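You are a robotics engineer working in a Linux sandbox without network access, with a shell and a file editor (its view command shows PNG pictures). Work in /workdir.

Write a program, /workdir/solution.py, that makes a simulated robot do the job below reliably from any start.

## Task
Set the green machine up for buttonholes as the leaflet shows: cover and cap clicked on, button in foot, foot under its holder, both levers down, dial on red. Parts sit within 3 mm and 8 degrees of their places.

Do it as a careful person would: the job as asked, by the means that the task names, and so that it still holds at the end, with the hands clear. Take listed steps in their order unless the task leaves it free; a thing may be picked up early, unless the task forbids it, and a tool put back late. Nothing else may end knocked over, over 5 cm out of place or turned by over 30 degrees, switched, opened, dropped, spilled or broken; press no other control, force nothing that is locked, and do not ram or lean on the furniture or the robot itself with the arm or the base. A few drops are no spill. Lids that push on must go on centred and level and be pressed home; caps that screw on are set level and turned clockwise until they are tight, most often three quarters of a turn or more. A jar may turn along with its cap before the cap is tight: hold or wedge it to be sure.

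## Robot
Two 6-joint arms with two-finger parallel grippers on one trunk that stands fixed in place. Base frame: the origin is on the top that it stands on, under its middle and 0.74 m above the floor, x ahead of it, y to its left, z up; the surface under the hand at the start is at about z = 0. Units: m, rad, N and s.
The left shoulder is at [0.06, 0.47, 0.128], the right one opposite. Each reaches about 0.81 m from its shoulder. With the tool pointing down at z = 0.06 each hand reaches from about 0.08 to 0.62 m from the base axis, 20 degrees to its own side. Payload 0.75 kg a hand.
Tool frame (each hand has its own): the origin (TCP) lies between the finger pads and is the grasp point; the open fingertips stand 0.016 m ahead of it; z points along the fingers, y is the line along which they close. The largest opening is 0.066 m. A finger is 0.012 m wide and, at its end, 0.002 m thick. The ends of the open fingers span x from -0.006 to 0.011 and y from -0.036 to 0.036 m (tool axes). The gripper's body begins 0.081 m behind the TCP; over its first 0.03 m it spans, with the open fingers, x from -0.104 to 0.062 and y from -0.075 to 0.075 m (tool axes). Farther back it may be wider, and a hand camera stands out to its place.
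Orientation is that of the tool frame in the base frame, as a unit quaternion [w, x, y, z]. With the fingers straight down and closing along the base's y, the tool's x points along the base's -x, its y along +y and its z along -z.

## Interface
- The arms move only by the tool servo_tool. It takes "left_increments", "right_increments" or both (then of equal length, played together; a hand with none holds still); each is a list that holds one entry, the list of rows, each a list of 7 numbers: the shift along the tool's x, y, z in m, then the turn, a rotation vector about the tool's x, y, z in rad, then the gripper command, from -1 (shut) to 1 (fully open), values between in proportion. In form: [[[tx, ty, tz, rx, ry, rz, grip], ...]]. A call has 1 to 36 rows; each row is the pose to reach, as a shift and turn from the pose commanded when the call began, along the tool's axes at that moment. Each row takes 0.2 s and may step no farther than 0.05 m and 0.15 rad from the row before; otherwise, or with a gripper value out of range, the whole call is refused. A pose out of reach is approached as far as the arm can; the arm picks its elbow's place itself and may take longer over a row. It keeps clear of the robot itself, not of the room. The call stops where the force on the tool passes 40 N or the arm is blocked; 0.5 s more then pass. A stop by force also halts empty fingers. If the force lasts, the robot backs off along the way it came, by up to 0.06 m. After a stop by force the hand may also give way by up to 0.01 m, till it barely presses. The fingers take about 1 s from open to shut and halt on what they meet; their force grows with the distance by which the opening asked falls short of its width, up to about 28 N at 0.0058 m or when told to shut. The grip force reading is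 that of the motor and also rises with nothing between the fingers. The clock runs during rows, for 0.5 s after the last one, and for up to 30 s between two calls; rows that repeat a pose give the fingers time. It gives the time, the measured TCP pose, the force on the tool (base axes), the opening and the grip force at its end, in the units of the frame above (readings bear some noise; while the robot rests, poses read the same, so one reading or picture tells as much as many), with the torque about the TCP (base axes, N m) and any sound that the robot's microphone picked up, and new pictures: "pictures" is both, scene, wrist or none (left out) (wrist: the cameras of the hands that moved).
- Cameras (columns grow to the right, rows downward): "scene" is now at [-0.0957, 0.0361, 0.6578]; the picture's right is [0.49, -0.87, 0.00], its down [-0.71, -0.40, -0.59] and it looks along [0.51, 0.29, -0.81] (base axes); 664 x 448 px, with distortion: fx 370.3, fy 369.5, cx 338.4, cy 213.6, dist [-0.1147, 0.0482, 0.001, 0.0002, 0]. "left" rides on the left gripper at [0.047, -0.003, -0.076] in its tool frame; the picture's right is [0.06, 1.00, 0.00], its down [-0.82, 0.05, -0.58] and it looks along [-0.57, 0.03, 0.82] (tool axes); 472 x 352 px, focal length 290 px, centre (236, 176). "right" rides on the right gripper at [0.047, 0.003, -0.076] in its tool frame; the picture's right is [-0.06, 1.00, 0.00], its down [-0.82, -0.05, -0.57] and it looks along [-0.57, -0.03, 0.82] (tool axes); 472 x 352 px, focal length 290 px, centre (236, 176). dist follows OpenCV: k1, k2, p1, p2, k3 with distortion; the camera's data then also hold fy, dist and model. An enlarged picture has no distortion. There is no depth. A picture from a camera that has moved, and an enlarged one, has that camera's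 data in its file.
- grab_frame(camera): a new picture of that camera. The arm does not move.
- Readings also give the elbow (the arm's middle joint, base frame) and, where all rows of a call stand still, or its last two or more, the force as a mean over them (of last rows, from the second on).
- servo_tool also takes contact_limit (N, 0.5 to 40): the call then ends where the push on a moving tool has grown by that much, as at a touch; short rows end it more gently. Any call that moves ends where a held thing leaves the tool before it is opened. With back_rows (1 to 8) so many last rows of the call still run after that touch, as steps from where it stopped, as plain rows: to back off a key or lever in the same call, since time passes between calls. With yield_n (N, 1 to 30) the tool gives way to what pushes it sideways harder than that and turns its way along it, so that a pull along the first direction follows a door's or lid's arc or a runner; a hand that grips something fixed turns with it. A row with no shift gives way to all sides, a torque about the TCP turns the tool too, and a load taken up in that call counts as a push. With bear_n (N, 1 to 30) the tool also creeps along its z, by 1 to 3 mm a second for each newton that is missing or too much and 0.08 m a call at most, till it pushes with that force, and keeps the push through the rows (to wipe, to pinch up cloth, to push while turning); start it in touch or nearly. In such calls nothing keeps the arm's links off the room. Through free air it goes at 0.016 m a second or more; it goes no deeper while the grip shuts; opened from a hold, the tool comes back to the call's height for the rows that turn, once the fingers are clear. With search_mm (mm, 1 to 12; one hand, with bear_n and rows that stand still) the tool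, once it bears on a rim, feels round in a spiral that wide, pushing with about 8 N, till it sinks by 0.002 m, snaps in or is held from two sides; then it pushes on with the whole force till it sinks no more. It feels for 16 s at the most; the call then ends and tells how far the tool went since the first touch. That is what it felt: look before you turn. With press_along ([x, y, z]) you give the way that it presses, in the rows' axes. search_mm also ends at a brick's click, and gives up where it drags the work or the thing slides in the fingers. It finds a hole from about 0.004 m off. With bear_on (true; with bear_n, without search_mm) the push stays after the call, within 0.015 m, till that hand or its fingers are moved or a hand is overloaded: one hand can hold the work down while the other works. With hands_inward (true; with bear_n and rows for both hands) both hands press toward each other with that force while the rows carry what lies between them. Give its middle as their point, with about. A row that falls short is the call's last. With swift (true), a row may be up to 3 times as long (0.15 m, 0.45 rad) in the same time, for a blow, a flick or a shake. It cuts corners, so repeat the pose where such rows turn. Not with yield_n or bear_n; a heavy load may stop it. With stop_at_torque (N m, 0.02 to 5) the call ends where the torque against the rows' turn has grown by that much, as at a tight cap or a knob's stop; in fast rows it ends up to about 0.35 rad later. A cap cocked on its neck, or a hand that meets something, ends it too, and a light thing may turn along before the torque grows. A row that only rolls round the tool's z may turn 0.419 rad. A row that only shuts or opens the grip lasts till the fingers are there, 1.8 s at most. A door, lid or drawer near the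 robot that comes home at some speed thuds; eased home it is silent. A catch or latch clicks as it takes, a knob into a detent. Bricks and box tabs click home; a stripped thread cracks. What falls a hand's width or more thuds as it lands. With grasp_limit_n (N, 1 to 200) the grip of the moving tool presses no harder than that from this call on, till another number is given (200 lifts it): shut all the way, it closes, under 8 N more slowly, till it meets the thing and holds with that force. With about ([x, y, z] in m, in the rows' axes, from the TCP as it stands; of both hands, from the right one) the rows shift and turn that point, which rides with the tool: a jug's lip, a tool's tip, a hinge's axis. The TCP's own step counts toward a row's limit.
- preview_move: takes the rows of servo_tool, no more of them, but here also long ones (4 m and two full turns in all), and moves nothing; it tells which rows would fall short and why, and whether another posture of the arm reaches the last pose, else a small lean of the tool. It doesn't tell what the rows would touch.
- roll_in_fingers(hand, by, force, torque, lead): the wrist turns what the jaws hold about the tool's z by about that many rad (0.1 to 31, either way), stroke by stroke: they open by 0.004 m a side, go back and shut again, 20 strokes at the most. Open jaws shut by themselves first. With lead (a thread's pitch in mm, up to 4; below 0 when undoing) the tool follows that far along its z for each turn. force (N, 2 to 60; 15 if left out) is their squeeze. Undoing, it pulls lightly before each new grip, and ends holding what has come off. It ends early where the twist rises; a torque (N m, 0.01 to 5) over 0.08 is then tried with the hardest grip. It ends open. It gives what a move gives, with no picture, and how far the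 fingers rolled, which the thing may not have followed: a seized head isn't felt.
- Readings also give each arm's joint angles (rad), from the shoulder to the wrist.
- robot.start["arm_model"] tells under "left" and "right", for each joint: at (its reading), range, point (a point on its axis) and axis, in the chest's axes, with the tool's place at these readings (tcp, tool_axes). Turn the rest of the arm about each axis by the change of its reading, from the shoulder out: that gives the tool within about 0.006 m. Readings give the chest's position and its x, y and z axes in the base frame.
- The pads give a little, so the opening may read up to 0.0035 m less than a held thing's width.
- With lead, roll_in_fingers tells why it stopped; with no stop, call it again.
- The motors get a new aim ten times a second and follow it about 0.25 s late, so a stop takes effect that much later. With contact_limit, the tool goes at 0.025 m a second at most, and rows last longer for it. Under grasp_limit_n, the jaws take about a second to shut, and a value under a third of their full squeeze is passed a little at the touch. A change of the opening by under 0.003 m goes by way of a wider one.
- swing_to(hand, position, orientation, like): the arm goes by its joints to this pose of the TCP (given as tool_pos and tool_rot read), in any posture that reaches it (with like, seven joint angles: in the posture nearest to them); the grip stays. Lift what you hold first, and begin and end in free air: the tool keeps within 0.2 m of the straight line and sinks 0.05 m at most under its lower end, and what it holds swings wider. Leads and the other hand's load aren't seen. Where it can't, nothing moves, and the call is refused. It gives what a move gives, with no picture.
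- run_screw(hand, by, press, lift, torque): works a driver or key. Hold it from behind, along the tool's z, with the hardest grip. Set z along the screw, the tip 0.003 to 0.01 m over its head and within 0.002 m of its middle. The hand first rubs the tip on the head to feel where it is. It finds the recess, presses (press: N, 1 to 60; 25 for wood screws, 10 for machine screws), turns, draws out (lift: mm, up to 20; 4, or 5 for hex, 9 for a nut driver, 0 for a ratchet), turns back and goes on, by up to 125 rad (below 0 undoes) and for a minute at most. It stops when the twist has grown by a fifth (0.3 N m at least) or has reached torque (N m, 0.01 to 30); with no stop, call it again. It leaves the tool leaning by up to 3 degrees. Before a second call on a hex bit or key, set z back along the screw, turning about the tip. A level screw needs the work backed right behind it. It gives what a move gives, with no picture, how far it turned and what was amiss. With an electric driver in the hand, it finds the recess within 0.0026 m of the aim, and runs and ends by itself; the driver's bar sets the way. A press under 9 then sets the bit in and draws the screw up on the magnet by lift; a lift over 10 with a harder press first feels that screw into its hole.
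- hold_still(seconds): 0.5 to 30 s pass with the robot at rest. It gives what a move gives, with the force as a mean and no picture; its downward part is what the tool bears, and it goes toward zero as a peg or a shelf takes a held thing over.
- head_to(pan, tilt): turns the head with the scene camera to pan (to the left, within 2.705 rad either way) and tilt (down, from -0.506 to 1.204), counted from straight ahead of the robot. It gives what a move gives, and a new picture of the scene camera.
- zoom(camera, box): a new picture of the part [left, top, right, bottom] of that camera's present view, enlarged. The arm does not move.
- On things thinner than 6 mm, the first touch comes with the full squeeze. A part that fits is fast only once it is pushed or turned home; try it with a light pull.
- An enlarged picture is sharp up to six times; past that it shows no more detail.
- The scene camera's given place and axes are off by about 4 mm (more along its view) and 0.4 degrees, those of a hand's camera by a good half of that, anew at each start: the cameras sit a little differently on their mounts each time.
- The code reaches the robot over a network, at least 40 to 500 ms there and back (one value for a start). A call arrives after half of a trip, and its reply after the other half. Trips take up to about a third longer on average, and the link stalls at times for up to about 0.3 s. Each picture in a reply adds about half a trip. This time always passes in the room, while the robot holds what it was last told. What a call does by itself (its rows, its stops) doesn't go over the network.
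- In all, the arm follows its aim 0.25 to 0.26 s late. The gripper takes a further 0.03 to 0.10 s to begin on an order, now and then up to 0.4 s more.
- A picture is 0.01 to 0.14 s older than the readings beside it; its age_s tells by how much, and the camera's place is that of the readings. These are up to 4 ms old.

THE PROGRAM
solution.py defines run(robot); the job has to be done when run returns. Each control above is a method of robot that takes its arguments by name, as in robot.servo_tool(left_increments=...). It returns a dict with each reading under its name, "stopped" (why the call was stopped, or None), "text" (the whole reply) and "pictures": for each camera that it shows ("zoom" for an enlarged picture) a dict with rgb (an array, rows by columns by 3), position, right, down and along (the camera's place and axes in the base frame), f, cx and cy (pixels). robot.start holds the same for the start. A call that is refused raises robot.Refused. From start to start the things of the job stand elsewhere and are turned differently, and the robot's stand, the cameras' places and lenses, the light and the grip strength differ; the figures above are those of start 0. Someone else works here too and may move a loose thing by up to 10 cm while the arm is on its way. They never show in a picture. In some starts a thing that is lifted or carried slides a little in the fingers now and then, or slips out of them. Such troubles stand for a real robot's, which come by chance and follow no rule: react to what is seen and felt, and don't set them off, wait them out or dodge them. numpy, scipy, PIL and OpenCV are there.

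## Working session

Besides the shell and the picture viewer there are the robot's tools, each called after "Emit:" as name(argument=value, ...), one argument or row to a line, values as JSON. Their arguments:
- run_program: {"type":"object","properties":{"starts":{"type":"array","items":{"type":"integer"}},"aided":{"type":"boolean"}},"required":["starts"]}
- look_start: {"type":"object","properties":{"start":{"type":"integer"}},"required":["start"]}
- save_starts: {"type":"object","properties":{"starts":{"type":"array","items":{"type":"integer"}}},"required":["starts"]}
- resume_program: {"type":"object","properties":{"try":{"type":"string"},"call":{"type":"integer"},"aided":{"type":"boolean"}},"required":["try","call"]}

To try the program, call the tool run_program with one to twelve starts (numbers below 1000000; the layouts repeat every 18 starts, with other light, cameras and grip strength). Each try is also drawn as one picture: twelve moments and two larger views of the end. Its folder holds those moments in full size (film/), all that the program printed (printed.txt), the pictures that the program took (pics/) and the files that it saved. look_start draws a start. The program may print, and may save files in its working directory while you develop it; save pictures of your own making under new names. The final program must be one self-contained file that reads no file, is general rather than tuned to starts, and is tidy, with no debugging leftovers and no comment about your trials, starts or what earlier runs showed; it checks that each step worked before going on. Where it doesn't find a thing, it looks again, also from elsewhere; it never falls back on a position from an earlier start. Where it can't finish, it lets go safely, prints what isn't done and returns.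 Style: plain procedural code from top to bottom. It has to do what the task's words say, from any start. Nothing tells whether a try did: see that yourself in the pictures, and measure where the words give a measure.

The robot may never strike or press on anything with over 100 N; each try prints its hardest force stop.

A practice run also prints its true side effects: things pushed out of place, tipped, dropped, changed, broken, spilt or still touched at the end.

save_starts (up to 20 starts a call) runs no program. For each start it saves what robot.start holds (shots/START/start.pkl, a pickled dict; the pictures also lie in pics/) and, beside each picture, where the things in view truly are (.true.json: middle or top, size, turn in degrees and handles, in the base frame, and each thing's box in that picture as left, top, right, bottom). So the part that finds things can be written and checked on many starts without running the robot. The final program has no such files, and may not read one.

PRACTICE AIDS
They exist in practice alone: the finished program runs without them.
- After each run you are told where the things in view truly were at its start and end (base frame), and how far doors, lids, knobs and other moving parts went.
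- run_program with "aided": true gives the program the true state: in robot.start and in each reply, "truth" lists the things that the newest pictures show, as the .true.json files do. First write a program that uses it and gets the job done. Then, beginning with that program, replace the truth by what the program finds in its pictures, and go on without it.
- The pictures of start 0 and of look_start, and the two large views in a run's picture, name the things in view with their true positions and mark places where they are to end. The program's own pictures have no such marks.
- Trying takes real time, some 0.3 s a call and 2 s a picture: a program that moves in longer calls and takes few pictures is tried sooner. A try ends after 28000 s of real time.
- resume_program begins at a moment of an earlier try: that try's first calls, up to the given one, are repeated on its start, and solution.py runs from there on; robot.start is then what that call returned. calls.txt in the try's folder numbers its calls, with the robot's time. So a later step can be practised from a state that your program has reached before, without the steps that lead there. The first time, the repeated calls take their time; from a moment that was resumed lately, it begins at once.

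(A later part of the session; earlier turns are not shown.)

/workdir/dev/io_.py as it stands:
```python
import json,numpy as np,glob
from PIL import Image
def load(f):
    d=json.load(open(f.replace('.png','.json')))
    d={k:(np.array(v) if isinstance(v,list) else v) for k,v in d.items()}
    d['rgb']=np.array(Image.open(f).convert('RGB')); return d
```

```bash
cd /workdir; cat src/l_controls.py src/m_run.py src/f_survey.py
```

```text
# ---------------------------------------------------------------- the levers and the dial

settings = {}


def set_control(name, share):
    settings[name] = share
    things[name] = things['machine'] @ control_pose(name, share)


def control_share(view, name):
    """How well a control shows in a view, and how far it has gone as a share of its way."""
    view = {**view, 'screens': [(shape, T) for shape, T in view['screens'] if shape is not SHAPES[name]]}
    best = (0.0, None)
    for share in np.linspace(0, 1, 21):
        T = things['machine'] @ control_pose(name, share)
        way = things['machine'] @ control_pose(name, share + 0.025) @ inv(T)
        free = np.column_stack([np.r_[way[:3, 3], turn_of(way)], freedoms(T[:3, 3], 0.0007 if name == 'trip' else 0.0015, 0)])
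        _, met, x, _ = refine([view], SHAPES[name], T, free, None, (4, 3, 2))
        best = max(best, (met, share + 0.025 * x[0]), key=lambda find: find[0])
    return best


def read_control(hand, name):
    """Looks how far a control has gone; None if it does not show. Then the hand may be farther off than was thought."""
    view, arm = hand_view(hand), arms[hand]
    before = dict(arm)
    machine_met = sight(hand, view, 'machine')
    met, share = control_share(view, name)
    if met < 0.5:
        after = dict(arm)
        arm.update(before, doubt=before['doubt'] + np.diag((0.5 * OFF_DOUBT) ** 2))
        aim_view(hand, view)
        if sight(hand, view, 'machine', least=machine_met + 0.05, starts=240) < machine_met + 0.05:
            arm.update(after)
            return None
        met, share = control_share(view, name)
    if met < 0.5:
        return None
    set_control(name, share)
    return share


def best_hold(name, holds, gap, way):
    """Of these hands and tool poses on a control, that with most room all along the control's way."""
    def room(hand, hold):
        poses = [things['machine'] @ control_pose(name, share) @ hold for share in way]
        poses = [backed(poses[0], 0.04)] + poses + [backed(poses[-1], 0.04)]
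        return min(leeway(hand, poses, gap, [name]), 0.001)

    hand, hold = max(holds, key=lambda choice: room(*choice))
    if room(hand, hold) < -0.004:
        raise Trouble('no room to work the ' + name)
    return hand, hold


def work(name, holds, gap, goal, over):
    """The fingers go to a control, lead it to a share of its way and somewhat over, as the joints give, and draw back.
    Gives the share at which the camera then sees it."""
    hand, hold = best_hold(name, holds, gap, np.linspace(settings[name], goal, 5))
    arms[hand]['grip'] = 2 * gap / WIDEST - 1
    go(hand, backed(things[name] @ hold, 0.04))
    if (read_control(hand, name) or 0) > 0.96 and name == 'dial':
        return settings[name]
    if name == 'trip':
        set_control(name, 0)
    settle(hand, backed(things[name] @ hold, 0.018), 0.001)
    glide(hand, things[name] @ hold, 0.025, learn=False)
    if name == 'dial':
        set_gap(hand, 0)
    path = [solve(hand, things['machine'] @ control_pose(name, share) @ hold, 0) for share in np.linspace(settings[name], goal + over, 24)]
    follow(hand, [q for q in path if q is not None], learn=False)
    if name == 'dial':
        set_gap(hand, gap)
    before = settings[name]
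    set_control(name, goal)
    glide(hand, things[name] @ hold, 0.025, learn=False)
    glide(hand, backed(things[name] @ hold, 0.04))
    seen = read_control(hand, name)
    if seen is None:
        set_control(name, before)
    return seen


def facing(roll, heading=0, pitch=0):
    """Tool axes that point at the machine's front, the camera on top and then rolled clockwise by roll (degrees)."""
    return (pose(turn=Z * heading * DEG) @ pose(turn=Y * pitch * DEG) @ pose(turn=X * roll * DEG))[:3, :3] @ tool_axes(np.pi, -np.pi / 2)


def lifter_holds(height, gap):
    """Hands and tool poses with a fingertip at this height on the lifter's end and the other one below it."""
    return [(hand, pose(np.array([2, -40, height]) * MM, facing(90 * side - 8, heading, 3)) @ pose(Y * side * gap / 2 - TIP))
            for side in (-1, 1) for hand, heading in (('right', 0), ('right', -5), ('right', 4), ('left', -12))]


def lower_lifter():
    """The lifter stalls part of the way down if the holder misses the foot's pin; it is then raised and the foot laid anew."""
    for over in (0.18, 0.22, 0.22, 0.26):
        since = len(sounds)
        seen = work('lifter', lifter_holds(10.2, 0.024), 0.024, 1, over)
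        if (seen or 0) > 0.96 or 'click' in sounds[since:] and (seen is None or seen > 0.8):
            set_control('lifter', 1)
            return
        if 0.55 < (seen or 0) < 0.85:
            for under in (0.15, 0.25, 0.3):
                if settings['lifter'] > 0.08:
                    work('lifter', lifter_holds(-4.5, 0), 0, 0, -under)
            if settings['lifter'] <= 0.15:
                shift_foot()
    raise Trouble('the lifter did not reach its end')


def lower_trip():
    holds = [('left', tip_pose((78, 36, 139.5), heading, lean)) for lean in (-45, -38, -55) for heading in (100, 110, 90, 125)]
    holds += [('left', tip_pose((78, 36, 139.5), heading, lean)) for lean in (30, 20) for heading in (-80, -65, -90)]
    if not any((work('trip', holds, 0, 1, over) or 0) > 0.9 for over in (0.25, 0.37, 0.49)):
        raise Trouble('the trip lever did not reach its end')


def turn_dial():
    holds = [('right', pose((0.01, 0, 0), facing(roll)) @ pose(-TIP * Z)) for roll in (0, 180)]
    if not any((work('dial', holds, 0.024, 1, over) or 0) > 0.96 for over in (0.02, 0.05, 0.08)):
        raise Trouble('the dial did not reach its end')


# ---------------------------------------------------------------- the job

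STEPS = ['basket', 'bobbin', 'cover', 'cam', 'spindle', 'felt', 'reel', 'cap', 'foot', 'lifter', 'button', 'trip', 'dial']
CONTROLS = {'lifter': lower_lifter, 'trip': lower_trip, 'dial': turn_dial}


def empty_hands():
    for hand, arm in arms.items():
        if arm['load']:
            feel(hand, hand_view(hand), arm['width'] < arm['pick']['width'])
            put_down(hand, [])


def do_step(name, attempt):
    """One attempt at a step. After a trouble the hands are emptied first and may come nearer to the arms' bases;
    after a second one they also take their bearings anew."""
    since = len(sounds)
    for arm in arms.values():
        arm['nearer'] = 0.006 * min(attempt, 3)
    try:
        empty_hands()
        if attempt == 2:
            for hand in ('right', 'left'):
                get_bearings(hand)
        if name in CONTROLS:
            CONTROLS[name]()
        else:
            survey()
            install(name)
        done.append(name)
    except Trouble as trouble:
        print('%s: %s' % (name, trouble))
    if name == 'foot' and 'pop' in sounds[since:]:
        print('the cover has come loose')
        done[:] = [step for step in done if step not in ('cover', 'foot')]


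def do_steps():
    attempts = dict.fromkeys(STEPS, 0)
    while name := next((name for name in STEPS if name not in done), None):
        if attempts[name] == 7:
            raise Trouble('the step with the %s kept failing' % name)
        do_step(name, attempts[name])
        attempts[name] += 1


def withdraw():
    """Leaves nothing in the fingers and both hands clear."""
    for hand, arm in arms.items():
        try:
            if arm['load']:
                put_down(hand, [])
        except (Trouble, robot.Refused) as trouble:
            print(trouble)
        try:
            if not arm['load']:
                park(hand)
        except (Trouble, robot.Refused) as trouble:
            print(trouble)


def run(given):
    start_up(given)
    try:
        find_parts(find_fixtures(), PARTS)
        for hand in ('right', 'left'):
            get_bearings(hand)
        things['stands'] = pose(np.r_[(arms['left']['off'] + arms['right']['off'])[6:] / 2, 0])
        do_steps()
    except (Trouble, robot.Refused) as trouble:
        print('Stopped: %s. Not done: %s.' % (trouble, ', '.join(name for name in STEPS if name not in done)))
    withdraw()


# ---------------------------------------------------------------- finding things anywhere in a picture

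PARTS = ['cam', 'bobbin', 'reel', 'button', 'felt', 'foot', 'basket', 'spindle', 'cap', 'cover']
LEVELS = {'felt': (14 * MM, 0.0), 'button': (14 * MM, 0.0)}
SYMMETRY = {'bobbin': 6, 'button': 4, 'spindle': 0, 'felt': 0, 'reel': 0, 'cap': 0}
SURE = {'foot': 0.62, 'spindle': 0.62, 'cover': 0.62, 'cap': 0.57, 'felt': 0.55, 'basket': 0.52}
SCAN_TURNS = {'cam': 18, 'bobbin': 2, 'foot': 90, 'cover': 48}
PATCHES = {'basket': (around(8, 14.7, 14), (-0.6, -0.17, 0.28)), 'bobbin': (around(6, 6.73, 12, 30), (-0.5, 0.5, 0.12)),
           'cover': ([(-16.2, y, 11) for y in (-9, -3, 3, 9)], (-0.3, -0.18, 0.3)),
           'cam': (around(12, 17.7, 10), (-0.3, 0.13, -0.62)), 'spindle': (around(8, 9, 20.6), (0.33, -0.15, 0.21)),
           'felt': (around(8, 9, 4), (-0.73, 0.42, 0.35)), 'reel': (around(8, 9, 54), (-0.45, 0.55, 0.11)),
           'cap': (around(8, 11.5, 2.8), (0.28, -0.14, 0.2)), 'button': (around(8, 6, 4.5), (-0.4, -0.3, 0.6)),
           'foot': ([(x, y, z) for x, z in ((-57, 9), (24, 2.9), (49, 2.9)) for y in (-4, 4)], (0.1, -0.2, 0.31))}


def level_freedoms(T, shift, turn):
    return freedoms(T[:3, 3], (shift, shift, 0), (0, 0, turn))


def lens(view):
    return np.array([[view['f'], 0, view['centre'][0]], [0, view['f'], view['centre'][1]], [0, 0, 1]])


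def stitched(wide, tiles):
    """One large view out of enlarged parts of a view."""
    f = tiles[0]['f']
    rims = np.vstack([(np.array([(0, 0), t['rgb'].shape[1::-1]]) - t['centre']) * f / t['f'] for t in tiles])
    centre, size = -rims.min(0), np.ptp(rims, axis=0).astype(int)
    rgb = np.zeros((size[1], size[0], 3), np.uint8)
    for view in [wide] + tiles[::-1]:
        change = lens({'f': f, 'centre': centre}) @ np.linalg.inv(lens(view))
        cv2.warpAffine(view['rgb'], change[:2], size, rgb, cv2.INTER_CUBIC, cv2.BORDER_TRANSPARENT)
    return make_view({'rgb': rgb, 'f': f, 'cx': centre[0] + 0.5, 'cy': centre[1] + 0.5}, wide['camera'])


def corners(shape):
    """The corner points of each of a shape's solids."""
    ring = np.array(around(12, 1, 0))
    return ([np.array(np.meshgrid(*b.T)).reshape(3, -1).T for b in shape['boxes']]
            + [np.vstack([ring * r + (x, y, z) for z in heights]) for x, y, r, *heights in shape['drums']] + shape.get('hulls', []))


def covered(view, things, grow=3):
    """The pixels that these things (pairs of shape and pose) take up."""
    mask = np.zeros(view['rgb'].shape[:2], np.uint8)
    for shape, T in things:
        for points in corners(shape):
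            points = apply(T, points)
            if apply(inv(view['camera']), points)[:, 2].min() > 0.005:
                cv2.fillConvexPoly(mask, cv2.convexHull(np.round(project(view, points)).astype(np.int32)), 1)
    return cv2.dilate(mask, np.ones((2 * grow + 1,) * 2, np.uint8))


def cropped(view, shape, T, margin):
    """The part of the view round a thing."""
    pixels = project(view, apply(T, shape['edges'][:, :3]))
    size = view['rgb'].shape[1::-1]
    low = np.clip(pixels.min(0) - margin, 0, np.subtract(size, 8)).astype(int)
    high = np.clip(pixels.max(0) + margin, low + 8, size).astype(int)
    part = np.s_[low[1]:high[1], low[0]:high[0]]
    return {**view, 'rgb': view['rgb'][part], 'log': view['log'][part], 'centre': view['centre'] - low, 'cache': {},
            'mask': None if view['mask'] is None else view['mask'][part]}


def shown(view, shape, T):
    """The share of the model's outline that lies in plain sight."""
    whole = outline({**view, 'screens': [], 'mask': None, 'f': 0.1, 'centre': np.array([4, 4.0])}, shape, T, 0)[0]
    return len(outline(view, shape, T)[0]) / max(len(whole), 1)


def colour_map(view, name):
    """How well each pixel's colour fits the part's, measured against the table's."""
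    pixels = project(view, np.mgrid[0:0.5:0.015, -0.15:0.52:0.015, 0:1].reshape(3, -1).T)
    pixels = np.round(pixels[in_sight(view, pixels)]).astype(int)
    table = np.median(view['log'][pixels[:, 1], pixels[:, 0]] if len(pixels) else view['log'][::9, ::9].reshape(-1, 3), 0)
    red, green, blue = cv2.split(cv2.GaussianBlur(view['log'], (0, 0), 0.8) - table)
    off = sum(((c - wanted) / tolerance) ** 2 for c, wanted, tolerance in
              zip((green, red - green, blue - green), PATCHES[name][1], (0.7, 0.28, 0.28)))
    return np.exp(-0.5 * off ** 2)


def patch_pixels(view, name, T):
    points = np.array(PATCHES[name][0]) * MM
    pixels = project(view, apply(T, points[~hidden(SHAPES[name], points, apply(inv(T), view['camera'][:3, 3]))]))
    return pixels[in_sight(view, pixels)]


def scan(view, name, colours, allowed):
    """Upright poses at which the part's outline and colour show in the view, with their scores."""
    level, count = LEVELS.get(name, [0.0])[0], SCAN_TURNS.get(name, 1)
    cells = np.round(np.array(view['rgb'].shape[1::-1]) / 170).astype(int)
    size = view['rgb'].shape[1::-1] / cells
    colours = np.pad(cv2.dilate(colours, np.ones((3, 3)))[::2, ::2], RIM + 1)
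    finds = []
    for middle in (np.array(list(np.ndindex(*cells))) + 0.5) * size:
        if not allowed(on_level(view, middle + size * (np.array(list(np.ndindex(5, 5))) - 2) / 4, level)).any():
            continue
        for turn in np.arange(count) * 2 * np.pi / max(SYMMETRY.get(name, 1), 1) / count:
            T = pose(on_level(view, middle, level), Z * turn)
            scores = shift_scores(view, SHAPES[name], T, size.max() / 2 + 4, 2)
            n = len(scores)
            spots = np.round(patch_pixels(view, name, T) / 2).astype(int) + RIM + 1 - n // 2
            scores *= 0.2 + sum(colours[v:v + n, u:u + n] for u, v in spots) / max(len(spots), 1)
            if scores.max() < 0.02:
                break
            for _ in range(2):
                _, score, _, (u, v) = cv2.minMaxLoc(scores)
                finds.append((score, pose(on_level(view, middle + (np.array([u, v]) - n // 2) * 2, level), Z * turn)))
                cv2.circle(scores, (u, v), 8, 0, -1)
    return [find for find in sorted(finds, key=lambda find: -find[0]) if allowed(find[1][None, :3, 3])[0]]


def best_turn(view, shape, T, count):
    """The pose turned about its upright axis to where it fits best."""
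    tries = [T @ pose(turn=Z * a) for a in np.arange(count) * 2 * np.pi / count]
    tries.sort(key=lambda turn: -shift_scores(view, shape, turn, 1, 1).max())
    return max((refine([view], shape, turn, level_freedoms(turn, 0.001, 0.06), None, (3, 2, 2))[:2] for turn in tries[:5]),
               key=lambda find: find[1])


def on_table(places):
    return ((places[:, :2] > (-0.03, -0.2)) & (places[:, :2] < (0.62, 0.6))).all(1)


def seek(view, name, things, allowed=on_table):
    """Where a loose part stands, wherever that is in the view, and how well it fits."""
    shape, colours = SHAPES[name], colour_map(view, name)
    others = {other: T for other, T in things.items() if other != name}

    def free(places):
        ok = allowed(places)
        for other, T in others.items():
            if other in ('machine', 'leaflet', 'reel'):
                ok &= ~hidden(SHAPES[other], apply(inv(T), places + 0.01 * Z), apply(inv(T), view['camera'][:3, 3]))
            if other in PARTS and 'cover' not in (name, other):
                ok &= np.linalg.norm((places - T[:3, 3])[:, :2], axis=1) > 0.017
        return ok

    best, tried = (None, 0.0), []
    for _, T in scan(view, name, colours, free):
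        if len(tried) < 9 and best[1] < 0.66 and sum(np.linalg.norm(T[:3, 3] - place) < 0.01 for place in tried) < 2:
            tried.append(T[:3, 3])
            part = {**cropped(view, shape, T, 30), 'screens': [(SHAPES[other], T) for other, T in others.items()]}
            guesses = [pose(on_level(view, project(view, T[:3, 3]), level), T[:3, :3]) for level in LEVELS.get(name, [0.0])]
            T, met = max((fit(part, shape, T, level_freedoms(T, 0.005, 0.08 * (name in SCAN_TURNS)), 10, tries=2)[:2] for T in guesses),
                         key=lambda find: find[1] + 5 * find[0][2, 3])
            finds = [(T, met)]
            if name in ('foot', 'cover'):
                finds.append(best_turn(part, shape, T @ pose(turn=Z * np.pi), 1))
            elif SYMMETRY.get(name, 1) and met > 0.3:
                finds = [best_turn(part, shape, T, 72)]
            for T, met in finds:
                spots = np.round(patch_pixels(view, name, T)).astype(int)
                if len(spots):
                    met *= np.sqrt(min(1, shown(part, shape, T) / 0.7) * np.percentile(colours[spots[:, 1], spots[:, 0]], 60))
                    best = max(best, (T, met), key=lambda find: find[1])
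    return best


def seek_fixture(view, name, xs, ys, slant=np.eye(4)):
    """Where the machine or the leaflet stands within these spans; both face the robot."""
    guesses = [pose((x, y, 0), Z * turn * DEG) @ slant
               for x in np.arange(*xs, 0.05) for y in np.arange(*ys, 0.05) for turn in range(-9, 10, 3)]
    guesses = [T for T in guesses if shown(view, SHAPES[name], T) > 0.55]
    guesses.sort(key=lambda T: -shift_scores(view, SHAPES[name], T, 16, 1).max())
    return max([fit(view, SHAPES[name], T, level_freedoms(T, 0.03, 0.04), 16, tries=2)[:2] for T in guesses[:8]] + [(None, 0.0)],
               key=lambda find: find[1])
```

```bash
cd /workdir; cat src/b_edges.py src/d_parts.py
```

```text
# ---------------------------------------------------------------- edge models
# A row of a model: point, tangent, direction to the inside, outward normal of the face that has
# to be seen (or 0), the change of colour from outside to inside (or 0: any), radius of a limb.

ANY = (0, 0, 0)
DARK = (-0.58, -0.58, -0.58)
LIGHT = (0.58, 0.58, 0.58)
RED = (0.75, -0.55, -0.35)
CREAM = (0.95, -0.1, 0.1)
BLUE = (-0.7, 0.0, 0.7)
YELLOW = (0.3, 0.1, -0.9)
LABEL = (-0.2, -0.8, 0.55)


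def edge_rows(points, tangents, inside, face, tone, limb=0.0):
    n = len(points)
    columns = [np.asarray(points) * MM, unit(tangents), unit(inside), face, tone]
    return np.column_stack([np.broadcast_to(c, (n, 3)) for c in columns] + [np.full(n, limb * MM)])


def line(a, b, inside, face=Z, tone=ANY, step=2.5):
    a, b = np.array(a, float), np.array(b, float)
    n = max(2, int(np.linalg.norm(b - a) / step))
    return edge_rows(a + np.outer((np.arange(n) + 0.5) / n, b - a), b - a, inside, face, tone)


def circle(centre, radius, tone=ANY, face=Z, span=(0, 360), n=None):
    """A level circle; with face 'out' or 'in' it is seen only where its wall faces the camera."""
    n = n or int(np.clip(radius * 3.5, 14, 56) * (span[1] - span[0]) / 360 + 1)
    a = (span[0] + (np.arange(n) + 0.5) / n * (span[1] - span[0])) * DEG
    out = np.column_stack([np.cos(a), np.sin(a), 0 * a])
    if isinstance(face, str):
        face = out if face == 'out' else -out
    return edge_rows(np.asarray(centre) + radius * out, np.cross(Z, out), -out, face, tone)


def rectangle(low, high, tone=ANY, corner=0.5, step=2.5, face=None):
    """The sides of a rectangle that is level or faces the robot, less its corners."""
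    low, high = np.array(low, float), np.array(high, float)
    flat = int(np.argmin(high - low))
    face = (Z if flat == 2 else -X) if face is None else face
    rows = []
    for along in {0, 1, 2} - {flat}:
        across = 3 - flat - along
        for at, sign in ((low, 1), (high, -1)):
            a, b = at.copy(), at.copy()
            a[along], b[along] = low[along] + corner, high[along] - corner
            rows.append(line(a, b, sign * np.eye(3)[across], face, tone, step))
    return np.vstack(rows)


def limbs(centre, low, high, radius, tone=ANY, step=2.5):
    """The two outlines of an upright cylinder."""
    n = max(2, int((high - low) / step))
    points = [(*centre, z) for z in low + (np.arange(n) + 0.5) / n * (high - low)]
    return np.vstack([edge_rows(points, Z, X, ANY, tone, side * radius) for side in (1, -1)])


def moved(edges, T):
    edges = edges.copy()
    edges[:, 0:3] = apply(T, edges[:, 0:3])
    for k in (3, 6, 9):
        edges[:, k:k + 3] = edges[:, k:k + 3] @ T[:3, :3].T
    return edges


def disc(centre, radius, tone=ANY, span=(0, 360)):
    """A circle that faces the robot; its angles count from the top."""
    return moved(circle((0, 0, 0), radius, tone, span=span), pose(np.array(centre) * MM, -Y * np.pi / 2))


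def box(x, y, z):
    return np.array([[x[0], y[0], z[0]], [x[1], y[1], z[1]]], float) * MM


def drum(radius, low, high, centre=(0, 0)):
    return np.array([*centre, radius, low, high], float) * MM


def model(edges, boxes=(), drums=()):
    """Edges, with the boxes and upright cylinders that make up the thing's bulk."""
    return {'edges': np.vstack(edges), 'boxes': list(boxes), 'drums': list(drums)}


def hidden(shape, points, eye):
    """Which points the shape hides from the eye, all in the shape's own frame."""
    ray = eye - points
    ray[np.abs(ray) < 1e-9] = 1e-9
    skin, least = 0.6 * MM, 1.5 * MM / np.linalg.norm(ray, axis=1)
    out = np.zeros(len(points), bool)
    for low, high in shape['boxes']:
        a, b = (low + skin - points) / ray, (high - skin - points) / ray
        out |= np.minimum(np.maximum(a, b).min(1), 1) - np.maximum(np.minimum(a, b).max(1), 0) > least
    for cx, cy, radius, low, high in shape['drums']:
        off = points[:, :2] - (cx, cy)
        square = (ray[:, :2] ** 2).sum(1)
        middle = -(off * ray[:, :2]).sum(1) / square
        half = np.sqrt(np.maximum(middle ** 2 - ((off ** 2).sum(1) - (radius - skin) ** 2) / square, 0))
        a, b = (low + skin - points[:, 2]) / ray[:, 2], (high - skin - points[:, 2]) / ray[:, 2]
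        enter = np.maximum(np.maximum(middle - half, np.minimum(a, b)), 0)
        out |= np.minimum(np.minimum(middle + half, np.maximum(a, b)), 1) - enter > least
    return out


# ---------------------------------------------------------------- fitting models to pictures
# A view holds a picture, its lens, the camera's pose and the things that may stand in the way.

WAYS, RIM = 24, 64


def make_view(picture, camera):
    rgb, f, centre = picture['rgb'], picture['f'], np.array([picture['cx'], picture['cy']]) - 0.5
    if picture.get('dist') is not None:
        lens, plain = (np.array([[f, 0, centre[0]], [0, fy, centre[1]], [0, 0, 1]]) for fy in (picture['fy'], f))
        rgb = cv2.undistort(rgb, lens, np.array(picture['dist'], float), None, plain)
    return {'rgb': rgb, 'log': np.log(rgb.astype(np.float32) + 24), 'camera': camera, 'f': f, 'centre': centre,
            'screens': [], 'mask': None, 'cache': {}}


def camera_of(picture):
    axes = np.column_stack([picture['right'], picture['down'], picture['along']])
    return pose(picture['position'], Rotation.from_matrix(axes).as_matrix())


def project(view, points):
    d = apply(inv(view['camera']), points)
    return view['centre'] + view['f'] * d[..., :2] / np.maximum(d[..., 2:], 1e-3)


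def on_level(view, pixels, height):
    """The points at this height that the pixels show."""
    flat = (np.asarray(pixels, float) - view['centre']) / view['f']
    ray = np.concatenate([flat, np.ones_like(flat[..., :1])], -1) @ view['camera'][:3, :3].T
    eye = view['camera'][:3, 3]
    return eye + ray * ((height - eye[2]) / np.minimum(ray[..., 2:], -1e-6))


def in_sight(view, pixels, margin=3):
    h, w = view['rgb'].shape[:2]
    ok = ((pixels > margin) & (pixels < (w - 1 - margin, h - 1 - margin))).all(1)
    if view['mask'] is not None:
        ok[ok] = view['mask'][pixels[ok, 1].astype(int), pixels[ok, 0].astype(int)] == 0
    return ok


def outline(view, shape, T, margin=3):
    """The edge points that the view should show: in space, in the picture, their normals, their tones."""
    e = shape['edges']
    eye = apply(inv(T), view['camera'][:3, 3])
    points, inside = e[:, 0:3].copy(), e[:, 6:9].copy()
    limb = e[:, 15] != 0
    side = unit(np.cross(e[limb, 3:6], eye - points[limb])) * e[limb, 15:]
    points[limb] += side
    inside[limb] = -unit(side)
    facing = (e[:, 9:12] * unit(eye - points)).sum(1)
    ok = ((facing > 0.22) | ~e[:, 9:12].any(1)) & ~hidden(shape, points, eye)
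    world = apply(T, points)
    for other, place in view['screens']:
        if other is not shape:
            ok &= ~hidden(other, apply(inv(place), world), apply(inv(place), view['camera'][:3, 3]))
    pixels = project(view, world)
    along = unit(project(view, apply(T, points + 1e-4 * e[:, 3:6])) - pixels)
    normals = along[:, ::-1] * (1, -1)
    normals *= np.where(((project(view, apply(T, points + 1e-4 * inside)) - pixels) * normals).sum(1) < 0, -1, 1)[:, None]
    ok &= in_sight(view, pixels, margin) & (apply(inv(view['camera']), world)[:, 2] > 0.02)
    return world[ok], pixels[ok], normals[ok], e[ok, 12:15]


def slopes(view, shrink):
    """The picture's colour gradients, at a fraction of its size."""
    if shrink not in view['cache']:
        image = cv2.GaussianBlur(view['log'], (0, 0), 0.9 * shrink)[::shrink, ::shrink]
        view['cache'][shrink] = [cv2.Sobel(image, cv2.CV_32F, *d, scale=0.125) for d in ((1, 0), (0, 1))]
    return view['cache'][shrink]


def strength(across, along, tone):
    """How much of an edge of that tone the gradients across and along it show."""
    any_tone = ~tone.any(-1)
    plain = np.sqrt((across ** 2).sum(-1))
    return (np.where(any_tone, 0.8 * plain, (across * tone).sum(-1))
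            - 0.7 * np.sqrt((along ** 2).sum(-1)) * np.where(any_tone, 1.0, 0.6))


def response(view, shrink, way, tone):
    """Where the picture has an edge of that tone whose normal points that many steps round; with a blank rim."""
    key = (shrink, way if any(tone) else way % (WAYS // 2), tone)
    if key not in view['cache']:
        gx, gy = slopes(view, shrink)
        a, b = np.float32([np.cos(way * 2 * np.pi / WAYS), np.sin(way * 2 * np.pi / WAYS)])
        s = np.maximum(strength(gx * a + gy * b, gy * a - gx * b, np.float32(tone)), 0).astype(np.float32)
        if view['mask'] is not None:
            s[view['mask'][::shrink, ::shrink] > 0] = 0
        view['cache'][key] = np.pad((255 * s / (s + 0.035)).astype(np.uint8), RIM + 1)
    return view['cache'][key]


def shift_scores(view, shape, T, reach, shrink):
    """How well the outline matches when it is shifted by up to reach pixels."""
    _, pixels, normals, tones = outline(view, shape, T)
    n = min(int(np.ceil(reach / shrink)), RIM)
    total = np.zeros((2 * n + 1, 2 * n + 1), np.uint16)
    if len(pixels) < 8:
        return total.astype(np.float32)
    chosen = np.linspace(0, len(pixels) - 1, min(len(pixels), 160)).astype(int)
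    corners = np.round(pixels[chosen] / shrink).astype(int) + RIM + 1 - n
    ways = np.round(np.arctan2(normals[chosen, 1], normals[chosen, 0]) / (2 * np.pi) * WAYS).astype(int) % WAYS
    for (u, v), way, tone in zip(corners.tolist(), ways.tolist(), tones[chosen].tolist()):
        total += response(view, shrink, way, tuple(tone))[v:v + 2 * n + 1, u:u + 2 * n + 1]
    return total / np.float32(255 * len(chosen))


def nearest_edges(view, pixels, normals, tones, reach):
    """The way from each point along its normal to the best edge, and how clear that edge is."""
    steps = np.arange(-reach - 1, reach + 1.01, 0.5, dtype=np.float32)
    grid = (pixels[:, None] + steps[None, :, None] * normals[:, None]).astype(np.float32)
    gx, gy = (cv2.remap(g, grid[..., 0], grid[..., 1], cv2.INTER_CUBIC) for g in slopes(view, 1))
    a, b = normals[:, 0, None, None], normals[:, 1, None, None]
    s = strength(gx * a + gy * b, gy * a - gx * b, tones[:, None])
    peak = (s[:, 1:-1] >= s[:, :-2]) & (s[:, 1:-1] >= s[:, 2:]) & (s[:, 1:-1] > 0)
    clear = np.where(peak, s[:, 1:-1] / (np.abs(s[:, 1:-1]) + 0.025), 0)
    best = np.argmax(clear * np.exp(-0.5 * (steps[1:-1] / reach) ** 2), 1)
    i = np.arange(len(best))
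    before, at, after = s[i, best], s[i, best + 1], s[i, best + 2]
    way = steps[best + 1] + 0.25 * np.clip((after - before) / np.maximum(2 * at - before - after, 1e-6), -1, 1)
    return way, clear[i, best]


def freedoms(about, shift, turn, axes=np.eye(3)):
    """Ways in which a pose may be off: columns of shift and turn, one standard deviation each."""
    shift, turn = np.broadcast_to(shift, 3), np.broadcast_to(turn, 3)
    columns = [np.r_[a * s, 0, 0, 0] for a, s in zip(axes.T, shift) if s]
    columns += [np.r_[np.cross(about, a), a] * t for a, t in zip(axes.T, turn) if t]
    return np.array(columns).reshape(-1, 6).T


def pixel_motion(view, world, free):
    """How the pixels of these points move with each freedom."""
    moves = free[:3].T[None] + np.cross(free[3:].T[None], world[:, None])
    moves = moves @ view['camera'][:3, :3]
    d = apply(inv(view['camera']), world)[:, None]
    return view['f'] * (moves[..., :2] - moves[..., 2:] * d[..., :2] / d[..., 2:]) / d[..., 2:]


def displaced(T, twist):
    """The pose after a small motion, which is carried out about the pose's own origin."""
    place = T[:3, 3]
    return shifted(turned(T, twist[3:], place), twist[:3] + np.cross(twist[3:], place))


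def refine(views, shape, T, free, start=None, reaches=(6, 4, 3, 2, 2)):
    """Draws the model onto the edges near it. Gives its pose, the share of its edges that were met, how far
    it went along each freedom, and the covariance of that."""
    x = np.zeros(free.shape[1]) if start is None else start.copy()
    met, normal_matrix = 0.0, np.eye(len(x))
    for reach in reaches:
        rows, ways, clears = [], [], []
        for view in views:
            world, pixels, normals, tones = outline(view, shape, displaced(T, free @ x))
            if len(world):
                way, clear = nearest_edges(view, pixels, normals, tones, reach)
                rows.append((pixel_motion(view, world, free) * normals[:, None]).sum(-1))
                ways.append(way)
                clears.append(clear)
        if sum(map(len, ways)) < 10:
            return T, 0.0, 0 * x, np.eye(len(x))
        J, way, clear = np.vstack(rows), np.concatenate(ways), np.concatenate(clears)
        step = np.zeros(len(x))
        for scale in (reach / 2, reach / 3, reach / 4, reach / 4):
            weight = clear ** 2 / (1 + ((way - J @ step) / scale) ** 2) ** 2 / max(1.0, reach / 2) ** 2
            normal_matrix = (J.T * weight) @ J + np.eye(len(x))
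            step = np.linalg.solve(normal_matrix, (J.T * weight) @ way - x)
        x += step
        met = float(np.mean(np.minimum(clear / 0.45, 1) * np.exp(-0.5 * ((way - J @ step) / 0.9) ** 2)))
    return displaced(T, free @ x), met, x, np.linalg.inv(normal_matrix)


def fit(view, shape, T, free, reach, guesses=None, tries=3):
    """Seeks the model within reach pixels of its pose, or of several guesses at it, and refines the best finds.
    A guess is a pose and a start among the freedoms."""
    shrink = int(np.clip(round(reach / 14), 1, 4))
    finds = []
    for guess, start in guesses or [(T, np.zeros(free.shape[1]))]:
        scores = shift_scores(view, shape, displaced(guess, free @ start), reach, shrink)
        tops = (scores == cv2.dilate(scores, np.ones((5, 5)))) & (scores > 0.85 * scores.max())
        for v, u in np.argwhere(tops):
            finds.append((-scores[v, u], len(finds), guess, start, (np.array([u, v]) - len(scores) // 2) * shrink))
    best = (T, 0.0, np.zeros(free.shape[1]), np.eye(free.shape[1]))
    for _, _, guess, start, shift in sorted(finds)[:tries]:
        middle = outline(view, shape, displaced(guess, free @ start))[0].mean(0, keepdims=True)
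        motion = pixel_motion(view, middle, free)[0]
        start = start + motion @ np.linalg.solve(motion.T @ motion + 0.01 * np.eye(2), shift)
        found = refine([view], shape, guess, free, start, (3 + 2 * shrink, 3 + shrink, 4, 3, 3, 2, 2))
        best = max(best, found, key=lambda f: f[1])
    return best


def spread(view, shape, T, free, most):
    """Starts among the freedoms that cover the changes of the outline's form, which no shift makes up for."""
    world = outline(view, shape, T)[0]
    starts = [np.zeros(free.shape[1])]
    if len(world) >= 8:
        motion = pixel_motion(view, world, free)
        form = (motion - motion.mean(0)).transpose(0, 2, 1).reshape(-1, free.shape[1]) / np.sqrt(len(world))
        _, sizes, ways = np.linalg.svd(form, full_matrices=False)
        for size, way in zip(sizes[:4], ways):
            n = min(int(size * 0.8), 4)
            starts = [s + way * k * 5.6 / (2 * n + 1) for s in starts for k in range(-n, n + 1)]
    return [(T, s) for s in sorted(starts, key=np.linalg.norm)[:most]]


# ---------------------------------------------------------------- the loose things
# Each has its origin under its middle and is turned as it sits on the machine, whose front faces -x.

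def opposite(tone):
    return tuple(-c for c in tone)


def around(count, distance, height, first=0):
    return [(distance * np.cos(a), distance * np.sin(a), height) for a in first * DEG + np.arange(count) * 2 * np.pi / count]


def foot_edges():
    edges = [rectangle((-65.3, -10.5, 9), (-49.1, 10.5, 9), ANY, 1.5, 1.2),
             circle((49.5, 0, 6.8), 10.4, span=(-48, 48)), circle((49.5, 0, 6.8), 10.4, span=(132, 228)),
             rectangle((-4, 10.5, 9), (0, 15, 9), step=1.5), rectangle((14, 10.5, 9), (18, 15, 9), step=1.5),
             line((-34.7, -2.5, 5), (-34.7, 2.5, 5), X, Z, LIGHT), line((-33.3, -2.5, 5), (-33.3, 2.5, 5), -X, Z, LIGHT)]
    for x, half, z, inside, face in ((65.5, 10, 6.8, -X, Z), (33.6, 10, 6.8, X, Z), (65.5, 10, 0, -X, X), (-65.3, 10, 0, X, -X),
                                     (13.7, 7, 2.9, X, Z), (-24.3, 7, 1.1, -X, Z), (-43.4, 7, 1.1, X, Z)):
        edges.append(line((x, -half, z), (x, half, z), inside, face))
    for side in (Y, -Y):
        for x0, x1, y, z, inside, face in ((-63, 64, 10.5, 0, -side, side), (-46, 31, 10.5, 4.45, -side, Z),
                                           (-46, 31, 7.5, 4.45, side, Z), (-22, 13, 7.5, 0, side, -side),
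                                           (34, 42, 10.5, 6.8, -side, Z), (57, 65, 10.5, 6.8, -side, Z)):
            edges.append(line((x0, y * side[1], z), (x1, y * side[1], z), inside, face, step=3.5))
    return edges


SHAPES = {
    'basket': model([circle((0, 0, 14), 17.25), circle((0, 0, 14), 12.2), circle((0, 0, 12.6), 10.7),
                     circle((0, 0, 0.5), 17.5, DARK, 'out'), limbs((0, 0), 1, 13, 17.5, DARK),
                     circle((0, -20.2, 5.3), 1.9, LIGHT), rectangle((-3.5, -22.8, 5.3), (3.5, -15, 5.3), step=1)],
                    [box((-3.5, 3.5), (-22.8, -17), (0, 5.3))], [drum(17.5, 0, 14)]),
    'bobbin': model([circle((0, 0, 12), 10), circle((0, 0, 12), 3.15, DARK), circle((0, 0, 0), 10, ANY, 'out'),
                     limbs((0, 0), 1.5, 10.5, 9.4, RED, 1.5)] + [circle(c, 1.95, RED, n=8) for c in around(6, 6.73, 12, 30)],
                    drums=[drum(10, 0, 12)]),
    'cover': model([rectangle((-21.7, -32.6, 2.5), (21.7, 32.6, 2.5), ANY, 1),
                    rectangle((-19.1, -13.1, 11), (-13.4, 13.1, 11), ANY, 1, 1.5),
                    line((-19.1, -13, 2.5), (-19.1, 13, 2.5), X, -X), line((-13.4, -13, 2.5), (-13.4, 13, 2.5), -X, X)],
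                   [box((-19.1, -13.4), (-13.1, 13.1), (0, 11)), box((-21.7, 21.7), (-32.6, 32.6), (1.3, 2.5))]),
    'cam': model([circle((0, 0, 15), 17.7), circle((0, 0, 15), 5.4, DARK, span=(-125, 125)), circle((0, 0, 5), 17.7, ANY, 'out'),
                  line((-3.3, -3.5, 15), (-3.3, 3.5, 15), X, Z, DARK, 1),
                  rectangle((-13.55, -7.95, 15), (-7.6, 7.95, 15), LABEL, 0.3, 1.5),
                  rectangle((-11.3, -5.65, 15), (-9.9, 5.65, 15), opposite(LABEL), 0.1, 2)]
                 + [circle((0, 0, 5), radius, YELLOW, span=(a + middle - 7, a + middle + 7), n=3)
                    for a in range(0, 360, 40) for radius, middle in ((24, 0), (21.6, 20))],
                 drums=[drum(17.7, 0, 15), drum(24, 0, 5)]),
    'spindle': model([circle((0, 0, 20.6), 13), circle((0, 0, 12.5), 13, ANY, 'out'), limbs((0, 0), 13, 20, 13, ANY, 1.5),
                      limbs((0, 0), 24, 88, 2.7), circle((0, 0, 90), 1.8), limbs((0, 0), 1, 11, 3.8, ANY, 1.5)],
                     drums=[drum(13, 12.5, 20.6), drum(2.7, 20, 90), drum(3.8, 0, 13)]),
    'felt': model([circle((0, 0, 4), 14), circle((0, 0, 4), 3.5, DARK), circle((0, 0, 0), 14, ANY, 'out')],
                  drums=[drum(14, 0, 4)]),
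    'reel': model([circle((0, 0, 54), 14.95), circle((0, 0, 54), 12.8, RED), circle((0, 0, 54), 5.4, opposite(RED)),
                   circle((0, 0, 52.9), 3.45, DARK), limbs((0, 0), 4, 50, 14.6, RED), circle((0, 0, 0), 15, ANY, 'out'),
                   circle((0, 0, 2.2), 14.6, ANY, 'out')], drums=[drum(15, 0, 54)]),
    'cap': model([circle((0, 0, 2.8), 14.1), circle((0, 0, 0), 14.1, ANY, 'out'), circle((0, 0, 15), 7.5),
                  circle((0, 0, 15), 3, DARK), limbs((0, 0), 4, 14, 8.1, ANY, 1.5)],
                 drums=[drum(8.1, 0, 15), drum(14.1, 0, 2.8)]),
    'foot': model(foot_edges(), [box((-65.5, -49), (-10.5, 10.5), (0, 9)), box((-49, 34), (7.5, 10.5), (0, 4.5)),
                                 box((-49, 34), (-10.5, -7.5), (0, 4.5)), box((33.6, 39), (-10.5, 10.5), (0, 6.8)),
                                 box((60, 65.5), (-10.5, 10.5), (0, 6.8)), box((13.7, 65.5), (-10.5, 10.5), (0, 2.9)),
                                 box((-4, 0), (10.5, 15), (0, 9)), box((14, 18), (10.5, 15), (0, 9))]),
    'button': model([circle((0, 0, 3), 9.95, BLUE), circle((0, 0, 5), 8)]
                    + [circle(c, 0.9, DARK, n=6) for c in around(4, 3.1, 4, 45)], drums=[drum(10, 0, 4.5)]),
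    'rest': model([rectangle((-22, -90, 5.6), (22, 90, 5.6), DARK, 2, 5), rectangle((-14.5, 47.5, 20), (14.5, 76, 20), ANY, 1),
                   circle((0, 62, 20), 4.3, DARK)],
                  [box((-22, 22), (-90, 90), (0, 5.6)), box((-14.5, 14.5), (47.5, 76), (0, 20)),
                   box((-16.2, 16.2), (-4.5, 4.5), (0, 14)), box((-16.2, 16.2), (-66.8, -57.8), (0, 14))]),
}
```

```bash
cd /workdir/dev; python vw.py 3 1.0 034_start28 54 55 54p 2>&1 | tail -3; cat vw.py | head -50
```

```text
# python vw.py RUN cols scale n1 n2 ... : hand pictures with the models as estimated afterwards
from dv import *
def entries(run):
    out={}
    for e in pickle.load(open(f'/workdir/runs/{run}/log.pkl','rb')):
        if e['kind']=='pic': out[e['n']]=e
    return out
def restore(e,after=True):
    h=e['hand']; arms.clear(); arms[h]={'barred':[],'nearer':0,**(e.get('arm2',e['arm']) if after else e['arm']),'mount_met':1}; things.clear(); things.update(e.get('things2',e['things']) if after else e['things'])
    return h,hand_view(h,{**e['pic'],'rgb':cv2.imdecode(e['png'],1)})
def drawn(e,k=1,plain=False):
    h,v=restore(e); a=arms[h]
    items=[(SHAPES[n],T) for n,T in things.items() if n not in ('stands','others','leaflet',a['load'])]
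    if a['load']: items=[(SHAPES[a['load']],part_pose(h))]+items
    im=overlay(v,[] if plain else items,k); cv2.putText(im,f"#{e['n']}",(3,16),0,.6,(255,255,0),2); return im
if __name__=='__main__':
    cols,k=int(sys.argv[1]),float(sys.argv[2]); ims=[]
    for a in sys.argv[3:]:
        if '_' in a: E=entries(a)
        else: ims.append(drawn(E[int(a.rstrip('p'))],k,a.endswith('p')))
    sheet(ims,cols)
```

```bash
cd /workdir/dev; python vw.py 2 1.3 034_start28 54 54p 55 55p 2>&1 | tail -3; awk '/== felt/,/== reel/' ../runs/034_start28/detail.txt | cut -c1-220 | head -70
```

```text
== felt call 276 attempt 0
  #49 sight felt 0.36 tool [0. 0. 0.] 0.0 at [472.  369.3   0. ] 0 truth [459.4 359.7] z14 yaw15 tilt0
  find [('felt', [460.0, 361.0, 14.0])]
  #49 sight felt 0.73 tool [-0.1 -0.2  1.1] 0.1 at [460.2 361.   14. ] 0 truth [459.4 359.7] z14 yaw15 tilt0
  #50 sight rest 0.59 tool [ 0.2  0.4 -1. ] 0.3 at [458.9 360.6   0. ] 16 truth [459.4 359.7] z0 yaw15 tilt0
  #50 sight felt 0.71 tool [ 0.1 -0.  -0. ] 0.0 at [459.9 361.1  14. ] 0 truth [459.4 359.7] z14 yaw15 tilt0
  #51 sight rest 0.58 tool [-0.1 -0.  -0.1] 0.1 at [458.8 360.5   0. ] 16 truth [459.4 359.7] z0 yaw15 tilt0
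  #51 sight felt 0.75 tool [ 0.1  0.1 -0. ] 0.0 at [459.6 360.9  14. ] 0 truth [459.4 359.7] z14 yaw15 tilt0
  #52 feel 0.70 gap 26.9 d [ 0.1 -0.1 -0.2] [-0.  -0.2 -0. ] at [460.1 361.   44.6] yaw-0 tilt1.1 truth [460.4 360.7] z44 yaw14 tilt2
  took felt ('left', False) lean -12
  #53 feel 0.68 gap 26.9 d [-1.8 -0.1  2.3] [-0.2  1.2 -0. ] at [194.7 -26.5  25.4] yaw0 tilt0.4 truth [194.4 -26.3] z30 yaw14 tilt1
  over [191.5 -31.9   6.5] tilt 0.8
  down [189.6 -32.1   2.2] tilt 0.8
  release [189.6 -32.1   2.2] tilt 0.8
  #54 sight rest 0.00 tool [0. 0. 0.] 0.0 at [458.8 360.5   0. ] 16 truth [459.4 359.7] z0 yaw15 tilt0
  #54 sight felt 0.42 tool [0. 0. 0.] 0.0 at [189.9 -31.7   0. ] 0 truth [189.4 -31.3] z0 yaw14 tilt0
  find [('felt', [190.0, -32.0, 0.0])]
  #54 sight felt 0.42 tool [0. 0. 0.] 0.0 at [189.9 -31.7   0. ] 0 truth [189.4 -31.3] z0 yaw14 tilt0
  find [('felt', [190.0, -32.0, 0.0])]
PRINT felt: the felt is not where it was
== felt call 313 attempt 1
  find [('felt', [183.0, -30.0, 14.0])]
  #55 sight rest 0.15 tool [0. 0. 0.] 0.0 at [182.7 -29.8   0. ] 138 truth [459.4 359.7] z0 yaw15 tilt0
  #55 sight felt 0.39 tool [0. 0. 0.] 0.0 at [182.7 -29.8  14. ] 0 truth [189.4 -31.3] z0 yaw14 tilt0
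  find [('felt', [183.0, -30.0, 14.0])]
  #55 sight felt 0.39 tool [0. 0. 0.] 0.0 at [182.7 -29.8  14. ] 0 truth [189.4 -31.3] z0 yaw14 tilt0
  find [('felt', [183.0, -30.0, 14.0])]
PRINT felt: the felt is not where it was
== felt call 321 attempt 2
  #56 sight machine 0.93 tool [ 0.2 -0.9  0.9] 0.3 
  #57 sight machine 0.68 tool [ 1.3 -0.4 -0.2] 0.5 
  #58 sight machine 0.50 tool [0. 0. 0.] 0.0 
  #59 sight machine 0.78 tool [0.1 0.8 0.5] 0.2 
  #60 sight machine 0.66 tool [-0.8 -0.8  0.7] 0.4 
  find [('felt', [189.0, -31.0, 0.0])]
PRINT felt: no room to take the felt
== felt call 342 attempt 3
PRINT felt: no room to take the felt
== felt call 347 attempt 4
PRINT felt: no room to take the felt
== felt call 352 attempt 5
PRINT felt: no room to take the felt
== felt call 357 attempt 6
PRINT felt: no room to take the felt
PRINT Stopped: the step with the felt kept failing. Not done: felt, reel, cap, foot, lifter, button, trip, dial.
```

View /workdir/dev/pics/m.png

```text
The path /workdir/dev/pics/m.png does not exist. Please provide a valid path.
```

```bash
cd /workdir/dev; grep -n "def sheet" -A8 dv.py; ls -la /workdir/pics/m.png
```

```text
13:def sheet(ims,cols,out='/workdir/pics/m.png'):
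14-    W=max(i.shape[1] for i in ims);H=max(i.shape[0] for i in ims); cols=min(cols,len(ims))
15-    M=np.zeros((H*((len(ims)+cols-1)//cols),W*cols,3),np.uint8)
16-    for k,i in enumerate(ims): M[H*(k//cols):H*(k//cols)+i.shape[0],W*(k%cols):W*(k%cols)+i.shape[1]]=i
17-    Image.fromarray(M).save(out)
18-def lview(f):
19-    p=load(f); return make_view(p,camera_of(p))
20-def show(T): return f"{(T[:3,3]*1000).round(2)} {np.degrees(turn_of(T)).round(2)}"
21-def ortho(v,ax,val,r0,r1,k=8,T=np.eye(4),grid=10):
-rw-r--r-- 1 agent agent 586823 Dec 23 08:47 /workdir/pics/m.png
```

View /workdir/pics/m.png

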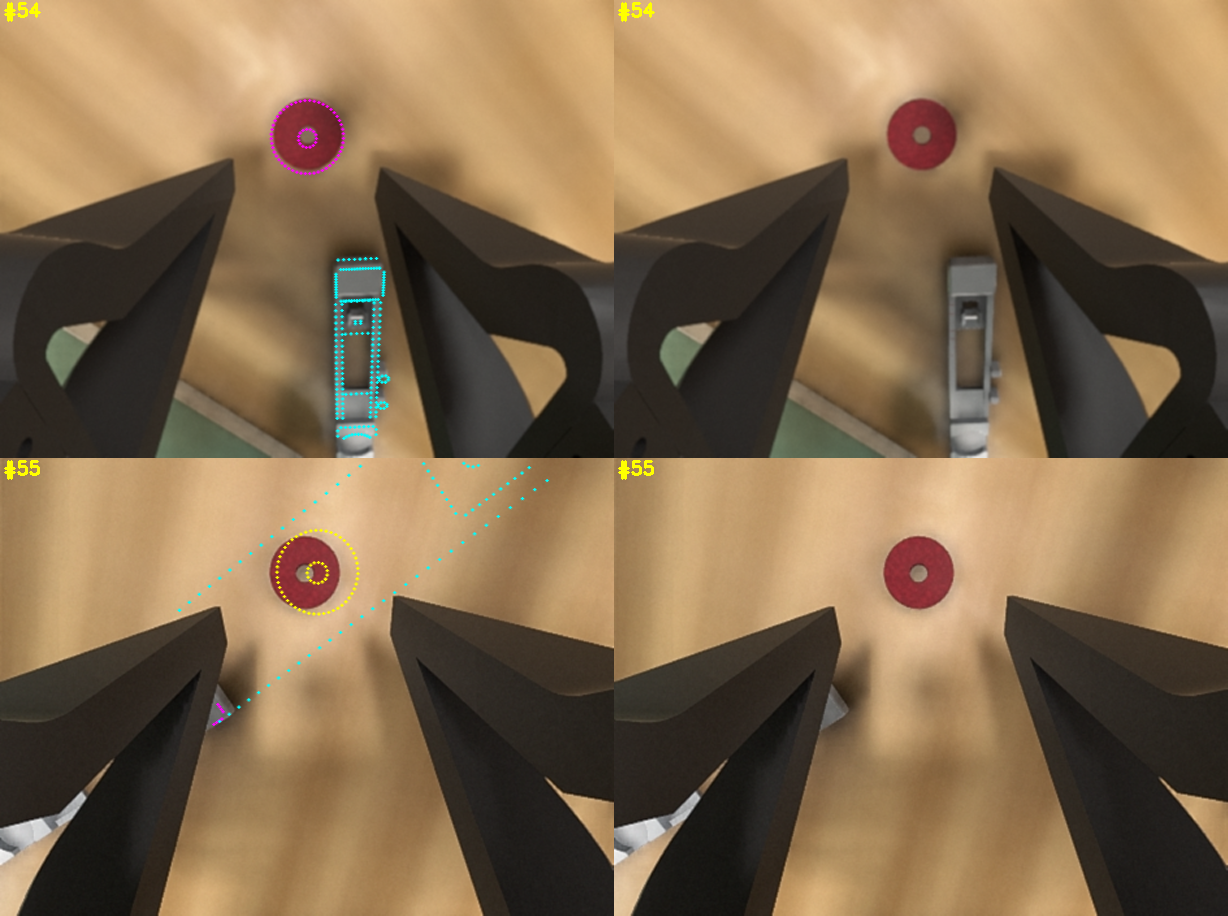

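```bash
cd /workdir/dev; cat lc.py; sed -n 1,12p dv.py; sed -n 1,200p base3.py | grep -n "def \|_sight" | head -50
```

```text
# offline check of locate('cover') on logged pictures
from vw import *
import re,time
_fit=fit; METS=[]
def fit(*a,**k):
    r=_fit(*a,**k); METS.append(round(r[1],2)); return r
import dv; dv.fit=fit
name=sys.argv[1]
for run in sys.argv[2:]:
    txt=open(f'/workdir/runs/{run}/detail.txt').read(); E=entries(run)
    for m in re.finditer(r'#(\d+) seat %s mets (\[.*?\]) (.*?) seat \[(.*?)\] (.*)'%name,txt):
        e=E[int(m[1])]; h,v=restore(e,False); dv.hand_view_=dv.hand_view
        SHAPES['machine']={**SHAPES['machine'],'edges':e['machine']}
        keep=dv.hand_view; dv.hand_view=lambda hand:v
        seat=things[name]; METS.clear(); r=dv.locate(h,name,True); dv.hand_view=keep
        print(run,m[1],'old',m[2],m[3],'| new',METS,None if r is None else show(inv(seat)@r),m[5][-22:],flush=True)
import sys,glob,os,pickle,json; sys.path.insert(0,'/workdir/dev')
from io_ import load
from PIL import Image
import numpy as np
np.set_printoptions(suppress=True,precision=3,linewidth=160)
for f in sorted(glob.glob('/workdir/src/[a-y]_*.py')): exec(compile(open(f).read(),f,'exec'))
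def overlay(view,items,k=2,crop=None):
    im=cv2.resize(view['rgb'],None,fx=k,fy=k,interpolation=cv2.INTER_CUBIC)
    for (shape,T),col in zip(items,[(255,0,255),(0,255,255),(255,255,0),(0,255,0)]*9):
        _,px,n,t=outline(view,shape,T)
        for p in px: cv2.circle(im,tuple(np.round(((p+.5)*k-.5)*16).astype(int).tolist()),16,col,-1,cv2.LINE_AA,4)
    return im
10:def dbg(*a): builtins.print(*a, file=DETAIL, flush=True)
11:def print(*a): builtins.print(*a); dbg('PRINT', *a)
13:def take_readings(reply):
27:def command(hand, aims):
32:def hand_view(hand, picture=None):
41:def after(hand):
43:def tr(name):
50:def find_fixtures():
55:def find_parts(view, names, *a):
57:_sight = sight
58:def sight(hand, view, name, *a, **k):
60:    m = _sight(hand, view, name, *a, **k); after(hand)
64:def feel(hand, view, *a):
68:def report(what, hand):
74:def dip(hand, depth, *a):
80:def stir(hand, *a): _stir(hand, *a); report('stirred', hand)
82:def let_go(hand, *a): report('release', hand); _let_go(hand, *a)
84:def take(name, then):
87:def close_on(hand, name, *a):
92:def fit(*a, **k):
95:def locate(hand, name, *a):
100:def gone(view, name):
105:def read_control(hand, name):
110:def do_step(name, attempt):
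115:    def __init__(s, r): s.r = r
116:    def __getattr__(s, k):
119:        def call(**kw): CALLS[0] += 1; return v(**kw)
121:def resume(given, run_dir, step):
129:def show(T): return f"{(T[:3,3]*1000).round(1)} {np.degrees(turn_of(T)).round(1)}"
131:def run(given):
136:def rest_of(given, run_dir, step, last=None):
```

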